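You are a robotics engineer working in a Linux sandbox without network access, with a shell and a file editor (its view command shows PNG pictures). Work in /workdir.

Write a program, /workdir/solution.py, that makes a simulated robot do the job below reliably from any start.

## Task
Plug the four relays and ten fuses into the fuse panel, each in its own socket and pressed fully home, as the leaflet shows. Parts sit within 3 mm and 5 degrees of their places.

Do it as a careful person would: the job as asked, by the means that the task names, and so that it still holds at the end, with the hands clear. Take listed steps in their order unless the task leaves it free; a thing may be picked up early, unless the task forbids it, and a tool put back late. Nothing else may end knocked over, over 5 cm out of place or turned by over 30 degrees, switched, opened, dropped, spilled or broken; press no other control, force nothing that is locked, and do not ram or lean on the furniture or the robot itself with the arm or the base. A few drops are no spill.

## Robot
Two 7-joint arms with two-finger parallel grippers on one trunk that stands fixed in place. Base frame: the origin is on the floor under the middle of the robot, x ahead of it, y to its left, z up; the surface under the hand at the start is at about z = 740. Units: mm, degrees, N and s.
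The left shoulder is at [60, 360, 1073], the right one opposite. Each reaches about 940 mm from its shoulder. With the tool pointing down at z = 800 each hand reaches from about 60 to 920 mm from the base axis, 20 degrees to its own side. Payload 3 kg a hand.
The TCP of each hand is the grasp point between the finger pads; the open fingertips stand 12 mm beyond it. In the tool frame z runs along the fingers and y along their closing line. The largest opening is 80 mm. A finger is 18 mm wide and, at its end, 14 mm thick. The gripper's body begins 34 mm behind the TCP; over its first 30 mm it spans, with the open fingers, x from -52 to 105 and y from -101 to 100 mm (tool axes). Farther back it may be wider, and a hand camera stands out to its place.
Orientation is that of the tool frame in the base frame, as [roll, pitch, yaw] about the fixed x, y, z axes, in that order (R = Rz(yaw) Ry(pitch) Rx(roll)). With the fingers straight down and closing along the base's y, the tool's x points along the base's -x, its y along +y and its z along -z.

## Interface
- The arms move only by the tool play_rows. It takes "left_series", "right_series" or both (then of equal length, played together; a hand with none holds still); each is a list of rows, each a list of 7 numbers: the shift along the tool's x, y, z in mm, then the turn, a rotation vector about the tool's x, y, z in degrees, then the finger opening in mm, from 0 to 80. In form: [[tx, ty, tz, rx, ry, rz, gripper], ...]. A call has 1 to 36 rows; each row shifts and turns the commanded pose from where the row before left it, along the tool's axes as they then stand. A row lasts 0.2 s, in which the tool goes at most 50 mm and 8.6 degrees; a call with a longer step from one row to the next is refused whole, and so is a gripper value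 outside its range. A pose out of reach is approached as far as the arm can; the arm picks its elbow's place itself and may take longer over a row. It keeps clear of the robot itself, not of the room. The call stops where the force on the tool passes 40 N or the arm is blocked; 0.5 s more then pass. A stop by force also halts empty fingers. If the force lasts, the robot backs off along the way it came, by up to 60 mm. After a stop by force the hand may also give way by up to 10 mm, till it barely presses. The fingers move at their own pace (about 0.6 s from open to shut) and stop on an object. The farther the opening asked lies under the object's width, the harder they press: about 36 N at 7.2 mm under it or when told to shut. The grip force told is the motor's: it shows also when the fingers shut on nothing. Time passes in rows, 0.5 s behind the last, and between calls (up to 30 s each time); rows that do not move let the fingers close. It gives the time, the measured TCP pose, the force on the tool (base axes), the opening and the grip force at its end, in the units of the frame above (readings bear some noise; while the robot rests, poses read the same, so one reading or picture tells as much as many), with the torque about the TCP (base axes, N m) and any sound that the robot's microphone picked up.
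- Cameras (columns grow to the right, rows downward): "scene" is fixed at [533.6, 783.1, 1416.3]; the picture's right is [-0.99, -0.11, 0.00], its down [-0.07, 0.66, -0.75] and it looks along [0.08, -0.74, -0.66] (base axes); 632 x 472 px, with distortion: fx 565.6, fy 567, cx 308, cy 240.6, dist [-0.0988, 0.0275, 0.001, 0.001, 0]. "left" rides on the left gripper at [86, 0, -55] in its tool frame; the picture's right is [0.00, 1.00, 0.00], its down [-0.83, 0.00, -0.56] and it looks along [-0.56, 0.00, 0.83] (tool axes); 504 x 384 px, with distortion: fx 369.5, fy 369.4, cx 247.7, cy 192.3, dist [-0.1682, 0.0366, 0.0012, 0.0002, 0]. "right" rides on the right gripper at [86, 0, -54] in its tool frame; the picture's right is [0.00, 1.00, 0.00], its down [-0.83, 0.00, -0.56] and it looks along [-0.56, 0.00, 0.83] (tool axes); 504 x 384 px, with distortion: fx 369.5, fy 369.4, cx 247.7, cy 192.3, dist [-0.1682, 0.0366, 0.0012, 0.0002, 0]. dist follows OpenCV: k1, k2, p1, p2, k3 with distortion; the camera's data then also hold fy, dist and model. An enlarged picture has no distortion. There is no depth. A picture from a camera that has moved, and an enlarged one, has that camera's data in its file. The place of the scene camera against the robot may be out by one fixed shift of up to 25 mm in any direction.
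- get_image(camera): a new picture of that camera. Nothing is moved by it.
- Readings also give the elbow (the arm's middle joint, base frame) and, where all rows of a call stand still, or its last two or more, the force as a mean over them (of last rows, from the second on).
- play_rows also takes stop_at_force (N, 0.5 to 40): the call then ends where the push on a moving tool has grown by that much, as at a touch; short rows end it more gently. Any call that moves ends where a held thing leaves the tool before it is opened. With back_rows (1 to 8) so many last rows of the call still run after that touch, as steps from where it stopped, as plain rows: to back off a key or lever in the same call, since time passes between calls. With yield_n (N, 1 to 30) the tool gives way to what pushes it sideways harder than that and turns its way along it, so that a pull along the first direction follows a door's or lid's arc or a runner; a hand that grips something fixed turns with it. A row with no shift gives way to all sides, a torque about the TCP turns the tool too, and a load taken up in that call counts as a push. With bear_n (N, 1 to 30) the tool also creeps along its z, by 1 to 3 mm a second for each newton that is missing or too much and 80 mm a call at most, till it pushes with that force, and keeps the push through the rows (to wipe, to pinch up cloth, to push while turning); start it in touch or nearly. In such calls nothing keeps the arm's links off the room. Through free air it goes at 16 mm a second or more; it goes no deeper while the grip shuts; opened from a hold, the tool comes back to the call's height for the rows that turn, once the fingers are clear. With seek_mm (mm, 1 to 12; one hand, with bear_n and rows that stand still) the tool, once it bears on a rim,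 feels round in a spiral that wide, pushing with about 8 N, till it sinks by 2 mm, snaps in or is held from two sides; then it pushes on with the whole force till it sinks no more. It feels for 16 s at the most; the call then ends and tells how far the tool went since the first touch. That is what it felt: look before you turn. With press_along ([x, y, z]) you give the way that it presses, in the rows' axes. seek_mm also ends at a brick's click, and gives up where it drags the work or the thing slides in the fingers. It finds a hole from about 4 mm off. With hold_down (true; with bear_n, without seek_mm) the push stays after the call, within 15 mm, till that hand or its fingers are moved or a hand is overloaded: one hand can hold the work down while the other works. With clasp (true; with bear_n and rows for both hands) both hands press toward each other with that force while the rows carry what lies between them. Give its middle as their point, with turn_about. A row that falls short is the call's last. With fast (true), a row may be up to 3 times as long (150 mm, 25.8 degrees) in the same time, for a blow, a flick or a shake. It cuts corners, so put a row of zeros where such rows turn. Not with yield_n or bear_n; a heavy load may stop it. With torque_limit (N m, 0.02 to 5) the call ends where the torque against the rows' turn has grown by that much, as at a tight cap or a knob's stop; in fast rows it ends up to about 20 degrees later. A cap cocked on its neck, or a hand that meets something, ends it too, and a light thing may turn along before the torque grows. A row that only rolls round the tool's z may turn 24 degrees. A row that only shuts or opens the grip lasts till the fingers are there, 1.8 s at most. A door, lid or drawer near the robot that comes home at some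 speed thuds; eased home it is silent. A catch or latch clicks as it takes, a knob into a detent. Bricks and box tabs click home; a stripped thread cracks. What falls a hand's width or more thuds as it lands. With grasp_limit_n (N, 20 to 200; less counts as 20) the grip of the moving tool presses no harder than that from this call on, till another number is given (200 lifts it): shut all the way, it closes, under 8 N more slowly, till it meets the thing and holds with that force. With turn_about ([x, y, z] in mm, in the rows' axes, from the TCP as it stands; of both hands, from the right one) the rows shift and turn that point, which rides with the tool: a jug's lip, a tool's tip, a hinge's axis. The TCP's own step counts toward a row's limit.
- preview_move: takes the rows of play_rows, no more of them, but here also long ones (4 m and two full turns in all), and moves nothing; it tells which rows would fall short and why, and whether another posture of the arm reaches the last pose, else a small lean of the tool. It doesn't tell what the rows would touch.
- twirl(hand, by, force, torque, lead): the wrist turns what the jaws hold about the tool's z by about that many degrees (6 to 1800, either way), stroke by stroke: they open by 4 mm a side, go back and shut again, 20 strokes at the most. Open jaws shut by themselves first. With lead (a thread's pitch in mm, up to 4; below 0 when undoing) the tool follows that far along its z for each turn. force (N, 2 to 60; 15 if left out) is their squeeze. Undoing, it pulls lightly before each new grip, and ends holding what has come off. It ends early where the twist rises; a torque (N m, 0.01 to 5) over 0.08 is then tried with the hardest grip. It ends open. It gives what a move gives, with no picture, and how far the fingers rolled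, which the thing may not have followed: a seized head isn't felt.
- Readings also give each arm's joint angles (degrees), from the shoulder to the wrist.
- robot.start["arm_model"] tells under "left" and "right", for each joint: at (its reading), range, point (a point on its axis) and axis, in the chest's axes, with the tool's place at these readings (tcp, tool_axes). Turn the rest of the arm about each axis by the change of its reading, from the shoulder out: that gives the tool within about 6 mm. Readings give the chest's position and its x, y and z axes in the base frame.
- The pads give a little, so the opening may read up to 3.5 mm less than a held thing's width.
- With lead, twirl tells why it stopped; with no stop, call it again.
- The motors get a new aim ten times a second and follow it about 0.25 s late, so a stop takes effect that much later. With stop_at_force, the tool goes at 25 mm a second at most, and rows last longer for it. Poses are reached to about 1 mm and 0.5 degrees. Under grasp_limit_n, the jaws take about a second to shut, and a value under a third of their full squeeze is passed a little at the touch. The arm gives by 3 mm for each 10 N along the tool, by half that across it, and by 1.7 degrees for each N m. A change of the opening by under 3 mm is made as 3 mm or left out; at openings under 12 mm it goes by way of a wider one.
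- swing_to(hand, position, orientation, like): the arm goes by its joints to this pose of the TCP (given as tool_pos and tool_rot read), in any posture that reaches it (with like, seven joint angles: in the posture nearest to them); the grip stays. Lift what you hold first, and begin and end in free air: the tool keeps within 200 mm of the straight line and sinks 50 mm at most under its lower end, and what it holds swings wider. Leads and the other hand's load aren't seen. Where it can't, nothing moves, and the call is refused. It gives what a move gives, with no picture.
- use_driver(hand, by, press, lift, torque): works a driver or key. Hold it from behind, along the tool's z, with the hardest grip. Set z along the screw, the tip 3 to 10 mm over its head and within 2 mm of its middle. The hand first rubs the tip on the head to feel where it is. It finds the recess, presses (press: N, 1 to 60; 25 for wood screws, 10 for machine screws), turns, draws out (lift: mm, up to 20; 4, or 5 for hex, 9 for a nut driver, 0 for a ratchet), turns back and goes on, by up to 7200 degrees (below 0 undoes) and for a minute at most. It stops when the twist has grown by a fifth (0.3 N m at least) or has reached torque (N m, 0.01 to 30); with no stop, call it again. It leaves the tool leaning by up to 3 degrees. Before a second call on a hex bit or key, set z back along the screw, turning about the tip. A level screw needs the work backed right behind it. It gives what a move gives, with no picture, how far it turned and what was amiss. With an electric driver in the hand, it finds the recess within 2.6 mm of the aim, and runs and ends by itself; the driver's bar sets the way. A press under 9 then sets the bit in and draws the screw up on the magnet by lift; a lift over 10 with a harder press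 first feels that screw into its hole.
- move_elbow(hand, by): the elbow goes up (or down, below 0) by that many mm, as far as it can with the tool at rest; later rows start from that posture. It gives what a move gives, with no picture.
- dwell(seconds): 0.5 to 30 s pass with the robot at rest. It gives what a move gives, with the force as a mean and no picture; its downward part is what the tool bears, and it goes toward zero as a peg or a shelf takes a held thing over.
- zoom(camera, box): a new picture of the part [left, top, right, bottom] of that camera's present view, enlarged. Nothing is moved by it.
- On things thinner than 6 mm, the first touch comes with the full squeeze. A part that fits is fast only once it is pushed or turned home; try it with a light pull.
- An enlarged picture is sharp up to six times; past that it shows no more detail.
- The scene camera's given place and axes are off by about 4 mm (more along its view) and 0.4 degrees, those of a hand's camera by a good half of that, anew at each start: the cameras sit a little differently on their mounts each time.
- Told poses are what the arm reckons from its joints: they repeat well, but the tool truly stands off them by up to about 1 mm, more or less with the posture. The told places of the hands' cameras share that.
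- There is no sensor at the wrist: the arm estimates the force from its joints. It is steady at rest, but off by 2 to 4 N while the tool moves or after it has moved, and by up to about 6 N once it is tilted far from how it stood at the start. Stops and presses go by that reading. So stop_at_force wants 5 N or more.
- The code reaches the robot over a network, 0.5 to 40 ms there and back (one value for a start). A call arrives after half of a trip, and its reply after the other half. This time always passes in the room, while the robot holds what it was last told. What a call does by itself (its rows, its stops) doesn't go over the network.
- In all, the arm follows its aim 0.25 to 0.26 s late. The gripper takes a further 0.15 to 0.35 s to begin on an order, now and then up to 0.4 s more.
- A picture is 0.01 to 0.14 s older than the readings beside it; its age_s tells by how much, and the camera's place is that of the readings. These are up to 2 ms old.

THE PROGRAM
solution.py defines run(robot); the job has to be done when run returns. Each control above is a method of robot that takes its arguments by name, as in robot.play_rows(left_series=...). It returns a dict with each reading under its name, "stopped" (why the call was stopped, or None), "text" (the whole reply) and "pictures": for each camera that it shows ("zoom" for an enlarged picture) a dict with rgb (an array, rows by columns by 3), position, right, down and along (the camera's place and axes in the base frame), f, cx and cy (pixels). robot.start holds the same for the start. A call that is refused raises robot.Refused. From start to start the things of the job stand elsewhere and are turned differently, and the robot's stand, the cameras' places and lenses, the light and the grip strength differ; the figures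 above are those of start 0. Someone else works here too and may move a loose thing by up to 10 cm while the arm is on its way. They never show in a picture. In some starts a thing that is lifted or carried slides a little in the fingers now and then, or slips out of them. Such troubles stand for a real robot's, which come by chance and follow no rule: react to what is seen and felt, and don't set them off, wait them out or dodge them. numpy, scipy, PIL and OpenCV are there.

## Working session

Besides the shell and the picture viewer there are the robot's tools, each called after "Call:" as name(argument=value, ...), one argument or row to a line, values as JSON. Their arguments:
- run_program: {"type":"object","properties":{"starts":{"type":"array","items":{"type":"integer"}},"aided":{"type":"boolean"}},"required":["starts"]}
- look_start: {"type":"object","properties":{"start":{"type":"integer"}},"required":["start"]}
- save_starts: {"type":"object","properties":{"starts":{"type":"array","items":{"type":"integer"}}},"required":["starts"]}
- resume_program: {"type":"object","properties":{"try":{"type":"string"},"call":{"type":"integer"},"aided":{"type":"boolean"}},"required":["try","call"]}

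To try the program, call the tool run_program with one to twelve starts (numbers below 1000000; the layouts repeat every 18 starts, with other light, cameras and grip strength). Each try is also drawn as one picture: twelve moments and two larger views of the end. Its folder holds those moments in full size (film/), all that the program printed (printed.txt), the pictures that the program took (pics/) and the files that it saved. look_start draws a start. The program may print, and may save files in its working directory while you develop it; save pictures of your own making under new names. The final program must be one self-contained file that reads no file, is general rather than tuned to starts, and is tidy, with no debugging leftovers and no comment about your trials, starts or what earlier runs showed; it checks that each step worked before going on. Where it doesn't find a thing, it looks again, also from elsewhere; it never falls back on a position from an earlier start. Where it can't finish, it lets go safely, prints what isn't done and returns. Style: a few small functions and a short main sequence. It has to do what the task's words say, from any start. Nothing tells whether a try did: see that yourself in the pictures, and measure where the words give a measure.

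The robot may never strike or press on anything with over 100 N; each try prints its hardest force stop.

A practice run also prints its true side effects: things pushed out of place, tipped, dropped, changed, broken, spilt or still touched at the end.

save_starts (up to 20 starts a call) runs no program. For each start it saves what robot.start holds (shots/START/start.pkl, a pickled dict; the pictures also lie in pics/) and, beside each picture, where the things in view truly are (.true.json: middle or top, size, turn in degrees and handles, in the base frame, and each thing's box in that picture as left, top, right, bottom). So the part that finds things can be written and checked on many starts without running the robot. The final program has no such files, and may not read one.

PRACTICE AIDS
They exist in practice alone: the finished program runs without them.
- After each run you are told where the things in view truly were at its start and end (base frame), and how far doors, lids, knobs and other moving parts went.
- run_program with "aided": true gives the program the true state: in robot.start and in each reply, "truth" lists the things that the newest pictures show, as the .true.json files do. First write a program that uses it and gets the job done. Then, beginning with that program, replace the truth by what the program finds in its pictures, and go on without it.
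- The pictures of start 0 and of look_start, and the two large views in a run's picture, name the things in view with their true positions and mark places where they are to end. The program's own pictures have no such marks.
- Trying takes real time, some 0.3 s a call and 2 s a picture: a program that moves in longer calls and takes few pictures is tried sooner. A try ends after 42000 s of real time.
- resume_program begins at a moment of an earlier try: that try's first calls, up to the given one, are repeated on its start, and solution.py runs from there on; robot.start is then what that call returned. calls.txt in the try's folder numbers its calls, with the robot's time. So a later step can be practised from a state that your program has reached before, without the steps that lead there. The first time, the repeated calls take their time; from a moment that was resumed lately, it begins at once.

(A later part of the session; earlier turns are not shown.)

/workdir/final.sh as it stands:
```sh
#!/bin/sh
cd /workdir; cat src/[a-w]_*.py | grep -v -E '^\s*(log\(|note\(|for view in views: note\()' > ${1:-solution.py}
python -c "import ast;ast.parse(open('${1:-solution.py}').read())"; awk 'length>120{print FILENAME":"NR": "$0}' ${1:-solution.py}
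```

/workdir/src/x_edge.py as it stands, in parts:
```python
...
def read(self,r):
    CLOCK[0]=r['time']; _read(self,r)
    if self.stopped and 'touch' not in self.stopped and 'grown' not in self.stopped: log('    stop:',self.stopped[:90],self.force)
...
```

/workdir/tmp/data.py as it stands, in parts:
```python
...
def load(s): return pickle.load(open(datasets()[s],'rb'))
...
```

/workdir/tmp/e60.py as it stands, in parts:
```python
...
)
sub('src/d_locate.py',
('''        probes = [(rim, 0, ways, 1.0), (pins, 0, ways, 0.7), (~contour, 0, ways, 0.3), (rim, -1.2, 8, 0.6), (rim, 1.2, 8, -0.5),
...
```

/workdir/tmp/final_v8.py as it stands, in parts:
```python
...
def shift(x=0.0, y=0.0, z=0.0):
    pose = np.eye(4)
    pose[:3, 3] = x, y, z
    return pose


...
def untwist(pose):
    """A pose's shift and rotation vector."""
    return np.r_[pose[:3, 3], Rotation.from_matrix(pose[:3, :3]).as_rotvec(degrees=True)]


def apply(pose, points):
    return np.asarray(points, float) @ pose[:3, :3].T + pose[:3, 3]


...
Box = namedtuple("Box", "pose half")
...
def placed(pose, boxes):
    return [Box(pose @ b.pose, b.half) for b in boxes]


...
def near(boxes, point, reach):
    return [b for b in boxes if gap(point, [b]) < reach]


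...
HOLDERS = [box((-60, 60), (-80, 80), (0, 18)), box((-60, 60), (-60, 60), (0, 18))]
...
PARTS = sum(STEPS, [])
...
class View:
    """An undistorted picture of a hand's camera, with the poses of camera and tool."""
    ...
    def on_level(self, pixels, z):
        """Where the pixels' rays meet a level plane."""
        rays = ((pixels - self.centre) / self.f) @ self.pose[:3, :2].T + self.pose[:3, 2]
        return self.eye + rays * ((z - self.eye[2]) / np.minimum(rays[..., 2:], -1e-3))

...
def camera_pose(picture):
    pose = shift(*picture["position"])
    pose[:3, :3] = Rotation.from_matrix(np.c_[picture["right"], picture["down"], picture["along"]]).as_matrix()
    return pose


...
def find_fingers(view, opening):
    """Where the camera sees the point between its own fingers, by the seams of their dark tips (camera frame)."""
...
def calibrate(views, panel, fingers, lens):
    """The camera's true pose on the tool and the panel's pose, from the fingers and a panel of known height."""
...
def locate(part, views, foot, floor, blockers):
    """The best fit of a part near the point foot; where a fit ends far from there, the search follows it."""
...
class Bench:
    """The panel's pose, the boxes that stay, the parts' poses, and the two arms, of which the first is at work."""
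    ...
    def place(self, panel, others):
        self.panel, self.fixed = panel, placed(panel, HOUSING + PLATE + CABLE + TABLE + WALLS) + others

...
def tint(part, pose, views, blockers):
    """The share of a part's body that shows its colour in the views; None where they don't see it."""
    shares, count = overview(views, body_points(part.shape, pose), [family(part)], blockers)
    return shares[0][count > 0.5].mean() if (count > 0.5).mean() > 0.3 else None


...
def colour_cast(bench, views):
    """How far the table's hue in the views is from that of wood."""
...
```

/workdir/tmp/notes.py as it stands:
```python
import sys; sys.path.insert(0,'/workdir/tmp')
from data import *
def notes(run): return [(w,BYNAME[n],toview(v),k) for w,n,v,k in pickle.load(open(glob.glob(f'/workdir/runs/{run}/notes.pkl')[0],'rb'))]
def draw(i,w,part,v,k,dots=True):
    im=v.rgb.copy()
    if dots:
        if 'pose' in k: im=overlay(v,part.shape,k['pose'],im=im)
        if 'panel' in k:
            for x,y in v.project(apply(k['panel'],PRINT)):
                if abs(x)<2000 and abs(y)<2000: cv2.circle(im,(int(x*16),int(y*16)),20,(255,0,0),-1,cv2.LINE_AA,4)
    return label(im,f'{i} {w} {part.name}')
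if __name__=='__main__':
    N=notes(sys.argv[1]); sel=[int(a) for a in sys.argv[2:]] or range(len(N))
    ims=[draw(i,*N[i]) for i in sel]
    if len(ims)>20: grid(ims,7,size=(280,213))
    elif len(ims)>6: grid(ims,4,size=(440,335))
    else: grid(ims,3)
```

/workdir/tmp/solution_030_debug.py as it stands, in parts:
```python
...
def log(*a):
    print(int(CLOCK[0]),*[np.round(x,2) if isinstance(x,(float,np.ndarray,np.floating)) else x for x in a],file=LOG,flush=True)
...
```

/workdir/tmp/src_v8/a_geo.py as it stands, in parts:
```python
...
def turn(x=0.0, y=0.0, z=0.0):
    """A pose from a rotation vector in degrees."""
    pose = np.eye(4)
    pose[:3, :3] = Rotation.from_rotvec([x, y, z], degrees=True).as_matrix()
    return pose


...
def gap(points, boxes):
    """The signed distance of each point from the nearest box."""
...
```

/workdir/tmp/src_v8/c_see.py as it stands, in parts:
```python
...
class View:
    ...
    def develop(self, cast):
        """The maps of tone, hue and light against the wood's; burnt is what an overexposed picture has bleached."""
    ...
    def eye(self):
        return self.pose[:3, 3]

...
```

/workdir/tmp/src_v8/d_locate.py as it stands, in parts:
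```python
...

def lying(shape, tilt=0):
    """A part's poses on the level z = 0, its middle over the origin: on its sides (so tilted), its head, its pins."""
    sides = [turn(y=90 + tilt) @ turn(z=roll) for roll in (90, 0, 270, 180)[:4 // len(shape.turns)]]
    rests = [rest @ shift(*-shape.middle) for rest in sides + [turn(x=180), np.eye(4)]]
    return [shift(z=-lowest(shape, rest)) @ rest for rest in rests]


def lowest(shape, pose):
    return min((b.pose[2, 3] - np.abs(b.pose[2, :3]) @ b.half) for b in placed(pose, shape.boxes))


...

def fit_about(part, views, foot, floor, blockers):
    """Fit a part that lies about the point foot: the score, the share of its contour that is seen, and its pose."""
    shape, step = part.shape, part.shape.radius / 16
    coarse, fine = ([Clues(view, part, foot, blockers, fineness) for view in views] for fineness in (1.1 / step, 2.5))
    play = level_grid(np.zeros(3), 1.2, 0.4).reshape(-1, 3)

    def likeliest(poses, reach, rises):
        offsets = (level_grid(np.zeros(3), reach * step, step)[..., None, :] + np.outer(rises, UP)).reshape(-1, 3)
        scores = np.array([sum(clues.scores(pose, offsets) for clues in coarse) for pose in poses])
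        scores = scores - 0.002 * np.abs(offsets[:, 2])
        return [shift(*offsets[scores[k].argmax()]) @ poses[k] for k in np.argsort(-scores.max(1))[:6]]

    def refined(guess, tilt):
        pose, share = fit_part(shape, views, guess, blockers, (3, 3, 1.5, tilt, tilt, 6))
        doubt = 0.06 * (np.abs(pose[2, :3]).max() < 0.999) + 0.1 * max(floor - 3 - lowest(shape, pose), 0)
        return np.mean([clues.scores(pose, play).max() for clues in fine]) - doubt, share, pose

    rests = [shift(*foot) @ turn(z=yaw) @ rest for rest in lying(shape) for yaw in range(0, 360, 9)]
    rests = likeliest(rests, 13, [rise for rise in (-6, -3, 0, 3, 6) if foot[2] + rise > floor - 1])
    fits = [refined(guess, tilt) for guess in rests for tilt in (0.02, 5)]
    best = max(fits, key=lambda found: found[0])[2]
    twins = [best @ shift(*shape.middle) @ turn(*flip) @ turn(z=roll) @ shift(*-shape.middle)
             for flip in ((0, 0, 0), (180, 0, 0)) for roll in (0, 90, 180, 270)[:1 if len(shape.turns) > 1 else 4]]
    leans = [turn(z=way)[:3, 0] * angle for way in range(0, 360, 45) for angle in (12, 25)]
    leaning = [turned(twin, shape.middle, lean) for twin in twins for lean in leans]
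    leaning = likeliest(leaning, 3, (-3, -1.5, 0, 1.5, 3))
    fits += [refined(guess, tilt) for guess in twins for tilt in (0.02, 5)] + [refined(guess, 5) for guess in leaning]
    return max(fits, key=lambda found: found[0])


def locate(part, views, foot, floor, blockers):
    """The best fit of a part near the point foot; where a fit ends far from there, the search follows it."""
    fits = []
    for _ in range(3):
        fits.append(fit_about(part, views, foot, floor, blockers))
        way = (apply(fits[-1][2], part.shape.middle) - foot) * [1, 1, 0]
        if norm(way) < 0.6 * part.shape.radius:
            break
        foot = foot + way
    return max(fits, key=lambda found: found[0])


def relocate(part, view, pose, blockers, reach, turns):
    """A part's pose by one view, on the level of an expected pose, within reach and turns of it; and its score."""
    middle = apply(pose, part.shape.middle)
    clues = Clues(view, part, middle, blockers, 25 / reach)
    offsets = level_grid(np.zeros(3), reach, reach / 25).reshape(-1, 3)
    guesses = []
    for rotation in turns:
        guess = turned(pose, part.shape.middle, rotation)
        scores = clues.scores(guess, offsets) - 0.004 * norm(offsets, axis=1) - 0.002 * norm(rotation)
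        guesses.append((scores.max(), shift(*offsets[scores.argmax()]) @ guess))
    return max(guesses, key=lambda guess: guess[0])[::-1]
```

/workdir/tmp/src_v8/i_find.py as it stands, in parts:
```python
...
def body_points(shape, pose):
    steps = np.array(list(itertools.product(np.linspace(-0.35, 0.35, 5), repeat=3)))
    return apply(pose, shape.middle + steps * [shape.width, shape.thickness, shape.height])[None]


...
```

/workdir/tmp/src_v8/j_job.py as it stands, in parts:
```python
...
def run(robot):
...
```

```bash
cd /workdir && sed -n 150,279p src/c_see.py; cat tmp/t55.py; ls runs/067_start11020/pics | grep zoom.png | sort -n | head -24 | tr '\n' ' '
```

```text
        nudges = gone[6:].reshape(-1, 2)
        matches = [matcher(view.nudged(by * view.scale(here)), pose, reach) for view, by in zip(views, nudges)]
        if not any(matches):
            break
        step = best_step(matches, here, slack, gone, reach / 4)
        pose, gone = shift(*here) @ twist(step) @ shift(*-here) @ pose, gone + step
    return pose, [m for m in matches if m]


def agreement(matches, tolerance):
    """The share of the visible model points that have a line of the picture within so many mm."""
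    hits = [m.weights * (np.abs(misses(m)) < max(1, tolerance * m.view.scale(m.points.mean(0)))) for m in matches]
    return np.concatenate(hits).mean() if hits else 0.0


def outline(shape, pose, view, blockers):
    """A part's visible edge points, their normals in the picture, and which are on its contour."""
    points = apply(pose, shape.edges[:, :3])
    one, two = shape.edges[:, 3:6] @ pose[:3, :3].T, shape.edges[:, 6:9] @ pose[:3, :3].T
    rays, ways = view.eye - points, np.cross(one, two)
    faces = ((one * rays).sum(1) > 0).astype(int) + ((two * rays).sum(1) > 0)
    out = unit(np.cross(ways, rays))
    out *= np.sign((out * (one + two)).sum(1))[:, None]
    points = points + shape.edges[:, 9:] * np.where(faces[:, None] == 1, out, unit(one + two))
    keep = (faces == 1) | (faces == 2) & ~shape.metal
    keep[keep] = view.sees(points[keep], blockers)
    outside = points + (0.15 + shape.edges[:, 9:] / 2) * unit(one + two)
    keep[keep] = ~hidden(outside[keep], view.eye, placed(pose, shape.boxes))
    normals = view.normals(points[keep], ways[keep])
    normals *= np.sign(((view.project(points + out) - view.project(points))[keep] * normals).sum(1) + 1e-9)[:, None]
    return points[keep], normals, (faces == 1)[keep], shape.metal[keep]


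def fit_part(shape, views, guess, blockers, slack, reaches=(3, 3, 2, 2, 1.5, 1, 0.7, 0.5), pivot=None):
    """A part's pose by its contour, and the share of the contour that the views confirm."""
    def matcher(view, pose, reach):
        points, normals, contour, _ = outline(shape, pose, view, blockers)
        if contour.sum() >= 6:
            return match_lines(view, points[contour], normals[contour], reach * view.scale(pose[:3, 3]), False)

    pose, matches = fit(matcher, views, guess, shape.middle if pivot is None else pivot, reaches, slack)
    return pose, agreement(matches, 0.4)


def fit_panel(view, guess, blockers, slack=(3, 3, 3, 0.3, 0.3, 1), reaches=(2, 2, 1.5, 1, 0.8)):
    """The panel's pose by its print, the share of the visible print that the view confirms, and its point count."""
    def matcher(view, pose, reach):
        points = apply(pose, PRINT)
        seen = view.sees(points + (0.5 + max(guess[2, 3] - pose[2, 3], 0)) * UP, blockers)
        if seen.sum() >= 12:
            normals = view.normals(points[seen], PRINT_WAYS[seen] @ pose[:3, :3].T)
            return match_lines(view, points[seen], normals, reach * view.scale(points[seen].mean(0)), True)

    pivot = apply(inv(guess), view.on_level(view.centre, guess[2, 3]))
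    pose, matches = fit(matcher, [view], guess, pivot, reaches, slack)
    return pose, agreement(matches, 0.5), sum(len(m.points) for m in matches)


def refit_panel(view, panel, blockers):
    """The panel's pose by a close view. The slots' rims can pass for print, so guesses to each side are tried too."""
    fits = [fit_panel(view, panel @ shift(*by), blockers, (0.7, 0.7, 0.2, 0.05, 0.05, 0.2), (1.2, 1, 0.8, 0.5))
            for by in ((0, 0), (0, -1.5), (0, 1.5), (-1.5, 0), (1.5, 0))]
    return next((pose for pose, share, _ in fits if share > 0.85), fits[0][0])


def level_grid(centre, reach, step):
    """A square of points on the centre's level, indexed by x and y."""
    steps = np.arange(-reach, reach + step / 2, step)
    return centre + np.stack(np.meshgrid(steps, steps, [0.0], indexing="ij"), -1)[:, :, 0]


def best_places(image, grid, pattern, yaws, count):
    """The poses at which a pattern fits best on an image of the grid, with their scores."""
    size, places = len(pattern), []
    image = np.pad(image.astype(np.float32), size // 2)
    for yaw in yaws:
        rotation = cv2.getRotationMatrix2D((size // 2,) * 2, yaw, 1)
        template = cv2.warpAffine(pattern.astype(np.float32), rotation, (size, size))
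        score = cv2.matchTemplate(image, template, cv2.TM_CCORR) / pattern[pattern > 0].sum()
        peaks = np.argwhere((score == cv2.dilate(score, np.ones((7, 7)))) & (score >= 0.6 * score.max()))
        places += [(score[i, j], shift(*grid[i, j]) @ turn(z=yaw)) for i, j in peaks[:200]]
    return sorted(places, key=lambda place: -place[0])[:count]


def find_panel(view, z):
    """The panel's pose by its print, and how well that fits."""
    grid = level_grid(view.on_level(view.centre, z), 260, 1)
    grey = cv2.GaussianBlur(view.tone.mean(2), (0, 0), 0.3 * view.scale(grid[260, 260]))
    pixels = view.project(grid)
    lines = cv2.morphologyEx(sample(grey, pixels), cv2.MORPH_TOPHAT, np.ones((4, 4)))
    lines = np.minimum(lines, 0.15) * view.inside(pixels)
    pattern = np.zeros((241, 241))
    pattern[tuple(np.round(PRINT[:, :2] + 120).astype(int).T)] = 1
    pattern = cv2.GaussianBlur(pattern, (0, 0), 1.3) - cv2.GaussianBlur(pattern, (0, 0), 3)
    tries = []
    for _, guess in best_places(lines, grid, pattern, np.arange(-30, 31, 2.0), 8):
        pose, share, count = fit_panel(view, guess, [], (9, 9, 9, 0.3, 0.3, 5), (3, 3, 2, 2, 1.5, 1))
        tries.append((pose, share * min(1, count / (0.7 * len(PRINT)))))
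    return max(tries, key=lambda found: found[1])


def find_fingers(view, opening):
    """Where the camera sees the point between its own fingers, by the seams of their dark tips (camera frame)."""
    seam = np.array([(8.55, opening / 2 + 9.55, z) for z in np.linspace(-3, 6, 10)]
                    + [(x, opening / 2 + 7.7, -6.1) for x in np.linspace(-5.5, 5.5, 10)])
    seam, best = np.vstack([seam, seam * [1, -1, 1]]), np.zeros(3)
    for step in (1.0, 0.4, 0.1):
        offsets = best + step * np.array(list(itertools.product(range(-8, 9), repeat=3)))
        contrast = sum(np.sign(out) * sample(view.tone.mean(2), view.project(apply(
            view.tool, seam + offsets[:, None] + out * np.sign(seam * [0, 1, 0])))) for out in (-1, -0.4, 0.4, 1))
        best = offsets[contrast.sum(1).argmax()]
    return apply(inv(view.pose) @ view.tool, best)


def calibrate(views, panel, fingers, lens):
    """The camera's true pose on the tool and the panel's pose, from the fingers and a panel of known height."""
    fits = [(view, *find_panel(view, panel[2, 3])) for view in views]
    seen = [(view.tool, inv(view.pose) @ fit_panel(view, pose, [], (4, 4, 4, 1.5, 1.5, 1), (1.5, 1, 0.8, 0.6))[0])
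            for view, pose, quality in fits if quality > 0.6]
    if len(seen) < 2:
        raise Trouble("the panel's print is not clear")

    def residuals(guess):
        camera, pose = lens @ twist(guess[:6]), panel @ twist(guess[6:])
        errors = [untwist(inv(pose) @ tool @ camera @ local) / [0.5, 0.5, 0.5, 0.1, 0.1, 0.1] for tool, local in seen]
        return np.concatenate(errors + [apply(camera, fingers) / 0.15,
                                        guess / [3, 3, 4, 0.3, 0.3, 0.3, 20, 20, 0.3, 0.02, 0.02, 5]])

    best = least_squares(residuals, np.zeros(12), loss="soft_l1").x
    return lens @ twist(best[:6]), panel @ twist(best[6:])
from t54 import *
def job2(run):
    o=[]
    for i,part,V,k in cases(run):
        sh=part.shape; mid=apply(k['pose'],sh.middle); floor=k['panel'][2,3]-50
        off=norm((mid-k['foot'])[:2])
        if off>0.6*sh.radius:
            B=[Box(*b) for b in k['blockers']]
            t=time.time(); s,share,p=locate(part,V,k['foot'],floor,B); t=time.time()-t
            m=apply(p,sh.middle); col=tint(part,p,V,B); shared=(gap(body_points(sh,p),B)<-1).mean()
            if s>0.55 and share>0.5: o.append(f"{run} {i} {part.name} old {mid} {k['pose'][2,:3]} | {s:.2f} {share:.2f} {m-mid} {p[2,:3]} col {col} shared {shared} {t:.1f}s")
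    return '\n'.join(o)
if __name__=='__main__':
    for o in Pool(2).imap(job2,[f.split('/')[-2] for f in sorted(glob.glob('/workdir/runs/03[03]*/notes.pkl'))]): print(o,flush=True)
003_zoom.png 011_zoom.png 013_zoom.png 016_zoom.png 017_zoom.png 019_zoom.png 022_zoom.png 024_zoom.png 026_zoom.png 029_zoom.png 038_zoom.png 040_zoom.png 043_zoom.png 044_zoom.png 046_zoom.png 049_zoom.png 051_zoom.png 054_zoom.png 056_zoom.png 059_zoom.png 061_zoom.png 063_zoom.png 066_zoom.png 068_zoom.png 
```

```bash
cd /workdir && cat tmp/t54.py | head -40; cat > tmp/t74.py <<'EOF'
import json, glob, sys, types, pickle, numpy as np, cv2
sys.path.insert(0, "tmp")
import final_v8 as S
from numpy.linalg import inv
np.set_printoptions(precision=2, suppress=True, linewidth=200)
D = "runs/067_start11020/pics/"
L0 = S.shift(86, 0, -54.5); L0[:3, :3] = np.array([[0, 1, 0], [-0.8290, 0, -0.5592], [-0.5592, 0, 0.8290]]).T
def view(n, lens=L0, width=80.0, cast=np.zeros(2)):
    j = json.load(open(f"{D}{n:03d}_zoom.json")); j["rgb"] = cv2.imread(f"{D}{n:03d}_zoom.png")[..., ::-1].copy()
    return S.View(j, types.SimpleNamespace(lens=lens, pose=S.camera_pose(j) @ inv(L0), width=width, cast=cast))
if __name__ == "__main__":
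    panel = S.shift(685, 50, 790.3); cal = {}
    for hand, ns, f, wide in (("right", (11, 13, 16), 17, (19, 22, 24, 26, 29)), ("left", (38, 40, 43), 44, (46, 49, 51, 54, 56))):
        lens, p = S.calibrate([view(n) for n in ns], panel, S.find_fingers(view(f), 80.0), L0)
        bench = S.Bench.__new__(S.Bench); bench.poses = {}; bench.place(p, [])
        cast = S.colour_cast(bench, [view(n, lens) for n in wide])
        cal[hand] = lens, cast; print(hand, S.untwist(inv(L0) @ lens), S.untwist(p), cast)
    pickle.dump((cal, p), open("tmp/cal11020.pkl", "wb"))
    boxes = bench.fixed + S.placed(S.shift(685, 305, 740), [S.Box(S.HOLDERS[1].pose, S.HOLDERS[1].half + [2.5, 2.5, 0])])
    part = S.PARTS[0]
    for a, b in ((164, 166), (173, 176), (183, 185), (230, 232), (271, 273), (468, 470), (508, 510), (537, 539)):
        lens, cast = cal["left"]
        V = [view(n, lens, 40.0, cast) for n in (a, b)]
        foot = V[0].on_level(np.array([252.0, 192.0]), 746.0) - 6 * S.UP
        s, share, pose = S.locate(part, V, foot, 740.3, S.near(boxes, foot, 200))
        print(a, foot, round(s, 2), round(share, 2), S.apply(pose, part.shape.middle), pose[2, :3], S.tint(part, pose, V, boxes), flush=True)
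EOF
time python tmp/t74.py
```

```text
from notes import *
from t11 import Pool
def cases(run):
    N=notes(run); out=[]; i=0
    while i<len(N):
        if N[i][0]=='inspect': out.append((i,N[i][1],[N[i][2],N[i+1][2]],N[i][3])); i+=2
        else: i+=1
    return out
def job(run):
    o=[]
    for i,part,V,k in cases(run):
        sh=part.shape; mid=apply(k['pose'],sh.middle); floor=k['panel'][2,3]-50
        off=norm((mid-k['foot'])[:2])
        if off>10*sh.radius/16 or lowest(sh,k['pose'])<floor-2.5:
            B=[Box(*b) for b in k['blockers']]
            t=time.time(); s,share,p=locate(part,V,k['foot'],floor,B); t=time.time()-t
            m=apply(p,sh.middle)
            s2,share2,p2=locate(part,V,np.r_[m[:2],k['foot'][2]],floor,B)
            o.append(f"{run} {i} {part.name} old {mid} {k['pose'][2,:3]} low {lowest(sh,k['pose'])-floor:.1f} off {off:.0f}| {s:.2f} {share:.2f} {m-mid} {p[2,:3]} | {s2:.2f} {share2:.2f} {apply(p2,sh.middle)-mid} {p2[2,:3]} {t:.1f}s")
    return '\n'.join(o)
if __name__=='__main__':
    for o in Pool(2).imap(job,[f.split('/')[-2] for f in sorted(glob.glob('/workdir/runs/03[03]*/notes.pkl'))]): print(o,flush=True)
right [ 0.09  3.27  1.17  0.11 -0.11 -0.13] [683.83  51.28 788.82  -0.    -0.    -0.09] [0.01 0.1 ]
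left [-0.38  1.16 -2.46  0.52 -0.16 -0.07] [683.5   49.7  790.26   0.    -0.    -0.11] [-0.06  0.05]
164 [637.04 215.4  740.  ] 0.37 0.54 [636.4  221.29 760.53] [-0.11  0.48  0.87] 0.9981283736228943
173 [636.1  220.59 740.  ] 1.54 0.85 [635.54 222.22 759.54] [ 0.81 -0.59 -0.  ] 0.9916234571933746
183 [627.09 221.55 740.  ] 0.26 0.44 [630.13 224.64 764.78] [ 0.22 -0.03  0.97] 0.9372907223701477
230 [634.91 221.84 740.  ] 0.16 0.33 [639.38 230.11 770.07] [0.03 0.05 1.  ] 0.8052317356653511
271 [637.01 223.2  740.  ] 0.43 0.41 [635.71 220.04 757.07] [0.07 0.94 0.34] 0.9883580315411091
468 [634.27 223.61 740.  ] 0.21 0.39 [635.6  221.04 760.41] [ 1.   -0.03  0.02] 0.9938246343135834
508 [637.3  223.95 740.  ] 0.36 0.46 [636.92 218.25 762.95] [ 0.11 -0.04  0.99] 0.9837815298736096
537 [634.23 223.37 740.  ] 1.64 0.9 [635.41 222.75 759.47] [ 0.81 -0.59 -0.  ] 0.9892832692265511
real	0m36.246s
user	0m36.127s
sys	0m0.324s
```

```bash
cd /workdir && python - <<'EOF'
p = "src/d_locate.py"
s = open(p).read()
old = s[s.index("def lying("):s.index("def lowest(")]
new = '''def lying(shape, tilt=0, roll=0):
    """A part's poses on the level z = 0, its middle over the origin: on its sides (so turned), its head, its pins."""
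    sides = [turn(y=90 + tilt) @ turn(z=side + roll) for side in (90, 0, 270, 180)[:4 // len(shape.turns)]]
    rests = [rest @ shift(*-shape.middle) for rest in sides + [turn(x=180), np.eye(4)]]
    return [shift(z=-lowest(shape, rest)) @ rest for rest in rests]


def propped(shape):
    """A part's poses on one edge, as when it leans on something."""
    return [rest for tilt, roll in ((0, 30), (0, 60), (35, 0), (-35, 0)) for rest in lying(shape, tilt, roll)[:2]]


'''
s = s.replace(old, new)
s = s.replace('''def fit_about(part, views, foot, floor, blockers):
    """Fit a part that lies about the point foot: the score, the share of its contour that is seen, and its pose."""''',
'''def fit_about(part, rests, views, foot, floor, blockers):
    """Fit a part near the point foot, starting from these rests: the score, the share of contour seen, and its pose."""''')
s = s.replace("for rest in lying(shape) for yaw in range(0, 360, 9)]", "for rest in rests for yaw in range(0, 360, 9)]")
old = s[s.index("def locate("):s.index("def relocate(")]
new = '''def locate(part, views, foot, floor, blockers):
    """The best fit of a part near the point foot, flat or else propped. The search follows a fit that ends far off."""
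    fits, place = [], foot
    for _ in range(3):
        fits.append(fit_about(part, lying(part.shape), views, place, floor, blockers))
        way = (apply(fits[-1][2], part.shape.middle) - place) * [1, 1, 0]
        if norm(way) < 0.6 * part.shape.radius:
            break
        place = place + way
    if all(score < 1 for score, _, _ in fits):
        fits.append(fit_about(part, propped(part.shape), views, foot, floor, blockers))
    return max(fits, key=lambda found: found[0])


'''
s = s.replace(old, new)
open(p, "w").write(s)
EOF
./final.sh tmp/final_v9.py; sed -i 's/import final_v8 as S/import final_v9 as S/' tmp/t74.py; time python tmp/t74.py; cat tmp/notes.py; grep -h " inspect " runs/03*/log.txt runs/02[2-9]*/log.txt runs/04*/log.txt 2>/dev/null | wc -l; grep -A2 -h " inspect " runs/066_start7/log.txt | tail -6
```

```text
right [ 0.09  3.27  1.17  0.11 -0.11 -0.13] [683.83  51.28 788.82  -0.    -0.    -0.09] [0.01 0.1 ]
left [-0.38  1.16 -2.46  0.52 -0.16 -0.07] [683.5   49.7  790.26   0.    -0.    -0.11] [-0.06  0.05]
164 [637.04 215.4  740.  ] 1.72 0.91 [635.38 222.73 759.63] [ 0.81 -0.59 -0.  ] 0.994303432226181
173 [636.1  220.59 740.  ] 1.54 0.85 [635.54 222.22 759.54] [ 0.81 -0.59 -0.  ] 0.9916234571933746
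183 [627.09 221.55 740.  ] 1.59 0.87 [635.14 221.61 759.3 ] [ 0.82 -0.58  0.  ] 0.9873146587610244
230 [634.91 221.84 740.  ] 1.59 0.85 [635.44 222.62 759.35] [ 0.81 -0.59 -0.  ] 0.9898059821128845
271 [637.01 223.2  740.  ] 1.67 0.89 [635.55 222.75 759.74] [ 0.81 -0.59 -0.  ] 0.995454220533371
468 [634.27 223.61 740.  ] 1.63 0.9 [635.44 222.99 759.86] [ 0.81 -0.59 -0.  ] 0.9877793577611447
508 [637.3  223.95 740.  ] 1.67 0.89 [635.61 222.89 759.81] [ 0.81 -0.59 -0.  ] 0.9928000340461731
537 [634.23 223.37 740.  ] 1.64 0.9 [635.41 222.75 759.47] [ 0.81 -0.59 -0.  ] 0.9892832692265511
import sys; sys.path.insert(0,'/workdir/tmp')
from data import *
def notes(run): return [(w,BYNAME[n],toview(v),k) for w,n,v,k in pickle.load(open(glob.glob(f'/workdir/runs/{run}/notes.pkl')[0],'rb'))]
def draw(i,w,part,v,k,dots=True):
    im=v.rgb.copy()
    if dots:
        if 'pose' in k: im=overlay(v,part.shape,k['pose'],im=im)
        if 'panel' in k:
            for x,y in v.project(apply(k['panel'],PRINT)):
                if abs(x)<2000 and abs(y)<2000: cv2.circle(im,(int(x*16),int(y*16)),20,(255,0,0),-1,cv2.LINE_AA,4)
    return label(im,f'{i} {w} {part.name}')
if __name__=='__main__':
    N=notes(sys.argv[1]); sel=[int(a) for a in sys.argv[2:]] or range(len(N))
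    ims=[draw(i,*N[i]) for i in sel]
    if len(ims)>20: grid(ims,7,size=(280,213))
    elif len(ims)>6: grid(ims,4,size=(440,335))
    else: grid(ims,3)
1333
703     note 65
703     note 66
--
729 inspect ['green relay'] -> green relay [223.37  29.   754.06] [-0.01 -1.   -0.01] 2.08 0.86 0.94 -0.26 [ 0.97  0.23 13.57] 0.0
729     note 67
729     note 68
real	1m0.735s
user	1m3.419s
sys	0m0.368s
```

```bash
cd /workdir && head -30 tmp/data.py; cat > tmp/t75.py <<'EOF'
import os; os.environ["OMP_NUM_THREADS"] = os.environ["OPENBLAS_NUM_THREADS"] = "1"
import sys, re, glob, pickle, time, numpy as np, cv2
from multiprocessing import Pool
sys.path.insert(0, "/workdir/tmp")
import final_v9 as S
cv2.setNumThreads(1)
np.set_printoptions(precision=2, suppress=True, linewidth=200)
BY = {p.name: p for p in S.PARTS}
def toview(d):
    v = S.View.__new__(S.View); v.__dict__.update(d); v.fingers = [S.Box(*b) for b in d["fingers"]]; v.develop(d["cast"]); return v
def job(run):
    lines = open(run + "/log.txt").read().split("\n"); N = None; out = []; count = 0
    for k, l in enumerate(lines):
        m = re.match(r"\d+ inspect \[.*\] -> (.*?) \[.*?\] \[.*?\] (\S+) (\S+) ", l)
        if not m or float(m[2]) >= 1.0: continue
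        N = N or pickle.load(open(run + "/notes.pkl", "rb")); i = int(lines[k + 1].split()[-1])
        kw = N[i][3]
        if "blockers" not in kw: continue
        V = [toview(N[i][2]), toview(N[i + 1][2])]; B = [S.Box(*b) for b in kw["blockers"]]; floor = kw["panel"][2, 3] - 50
        for name in kw["parts"][:1] if "black relay" in kw["parts"] else kw["parts"]:
            part = BY[name]; count += 1
            s, share, pose = S.fit_about(part, S.propped(part.shape), V, kw["foot"], floor, B)
            if s > float(m[2]) and s > 0.6 and share > 0.55:
                col = S.tint(part, pose, V, B); shared = (S.gap(S.body_points(part.shape, pose), B) < -1).mean()
                ok = not (col is not None and col < 0.3 or shared > 0.15)
                out.append(f"{'ACCEPT' if ok else 'reject'} {run[-14:]} note {i} old {m[1]} {m[2]} {m[3]} | {name} {s:.2f} {share:.2f} {S.apply(pose, part.shape.middle)} {pose[2, :3]} col {col} shared {shared:.2f}")
    return "\n".join([f"{run[-14:]} {count} fits"] + out)
runs = [f[:-10] for f in sorted(glob.glob("/workdir/runs/0[3-6]*/notes.pkl"))]
for o in Pool(2).imap(job, runs[::-1]): print(o, flush=True)
print("done")
EOF
time timeout 500 python tmp/t75.py > tmp/o75.txt 2>&1; grep -v fits$ tmp/o75.txt; awk '/fits$/{n+=$2;r++}END{print r" runs, "n" fits"}' tmp/o75.txt
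```

```text
import sys; sys.path.insert(0,'/workdir')
from dev import *
import os,re
def datasets():
    out={}
    for f in sorted(glob.glob('/workdir/runs/0*/data.pkl')):
        n,s=re.findall(r'(\d+)_start(\d+)',f)[0]
        if int(n)>=9: out[int(s)]=f
    return dict(sorted(out.items()))
def load(s): return pickle.load(open(datasets()[s],'rb'))
def full(s):
    d=load(s); casts=[np.median(toview(d['survey'][k]).chroma.reshape(-1,2),0)-HUES['wood'] for k in (0,5)]
    d['sv']=[toview(v,casts[k//5]) for k,v in enumerate(d['survey'])]
    d['cl']=[(n,t,[toview(v,casts[0 if apply(inv(d['panel']),t['centre'])[1]>-.01 else 1]) for v in vs]) for n,t,vs in d['close']]
    return d
BYNAME={p.name:p for p in PARTS}
reject /036_start7016 note 74 old yellow blade fuse 0.42 0.76 | yellow blade fuse 0.73 0.86 [719.51  58.75 797.79] [-0.85 -0.02  0.53] col None shared 0.70
reject /036_start7014 note 45 old green blade fuse 0.52 0.69 | green blade fuse 0.62 0.76 [522.58  99.96 788.05] [-0.72 -0.04 -0.69] col 3.78869584798932e-45 shared 0.20
ACCEPT /030_start2009 note 30 old green blade fuse 0.76 1.0 | green blade fuse 0.77 1.00 [822.61 -27.85 744.81] [ 0.06  0.95 -0.3 ] col 0.9902710108757019 shared 0.00
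done
45 runs, 117 fits
real	4m53.230s
user	9m26.625s
sys	0m2.485s
```

```bash
cd /workdir && ./final.sh && cmp solution.py tmp/final_v9.py && rm -rf tmp/src_v9 && cp -r src tmp/src_v9 && diff tmp/final_v8.py solution.py; python tmp/lint.py solution.py | grep -v shadows
```

```text
608,610c608,610
< def lying(shape, tilt=0):
<     """A part's poses on the level z = 0, its middle over the origin: on its sides (so tilted), its head, its pins."""
<     sides = [turn(y=90 + tilt) @ turn(z=roll) for roll in (90, 0, 270, 180)[:4 // len(shape.turns)]]
---
> def lying(shape, tilt=0, roll=0):
>     """A part's poses on the level z = 0, its middle over the origin: on its sides (so turned), its head, its pins."""
>     sides = [turn(y=90 + tilt) @ turn(z=side + roll) for side in (90, 0, 270, 180)[:4 // len(shape.turns)]]
614a615,619
> def propped(shape):
>     """A part's poses on one edge, as when it leans on something."""
>     return [rest for tilt, roll in ((0, 30), (0, 60), (35, 0), (-35, 0)) for rest in lying(shape, tilt, roll)[:2]]
> 
> 
625,626c630,631
< def fit_about(part, views, foot, floor, blockers):
<     """Fit a part that lies about the point foot: the score, the share of its contour that is seen, and its pose."""
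---
> def fit_about(part, rests, views, foot, floor, blockers):
>     """Fit a part near the point foot, starting from these rests: the score, the share of contour seen, and its pose."""
642c647
<     rests = [shift(*foot) @ turn(z=yaw) @ rest for rest in lying(shape) for yaw in range(0, 360, 9)]
---
>     rests = [shift(*foot) @ turn(z=yaw) @ rest for rest in rests for yaw in range(0, 360, 9)]
656,657c661,662
<     """The best fit of a part near the point foot; where a fit ends far from there, the search follows it."""
<     fits = []
---
>     """The best fit of a part near the point foot, flat or else propped. The search follows a fit that ends far off."""
>     fits, place = [], foot
659,660c664,665
<         fits.append(fit_about(part, views, foot, floor, blockers))
<         way = (apply(fits[-1][2], part.shape.middle) - foot) * [1, 1, 0]
---
>         fits.append(fit_about(part, lying(part.shape), views, place, floor, blockers))
>         way = (apply(fits[-1][2], part.shape.middle) - place) * [1, 1, 0]
663c668,670
<         foot = foot + way
---
>         place = place + way
>     if all(score < 1 for score, _, _ in fits):
>         fits.append(fit_about(part, propped(part.shape), views, foot, floor, blockers))
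unused globals ['run']
long fit_about 28
unused attrs set()
functions 162
```

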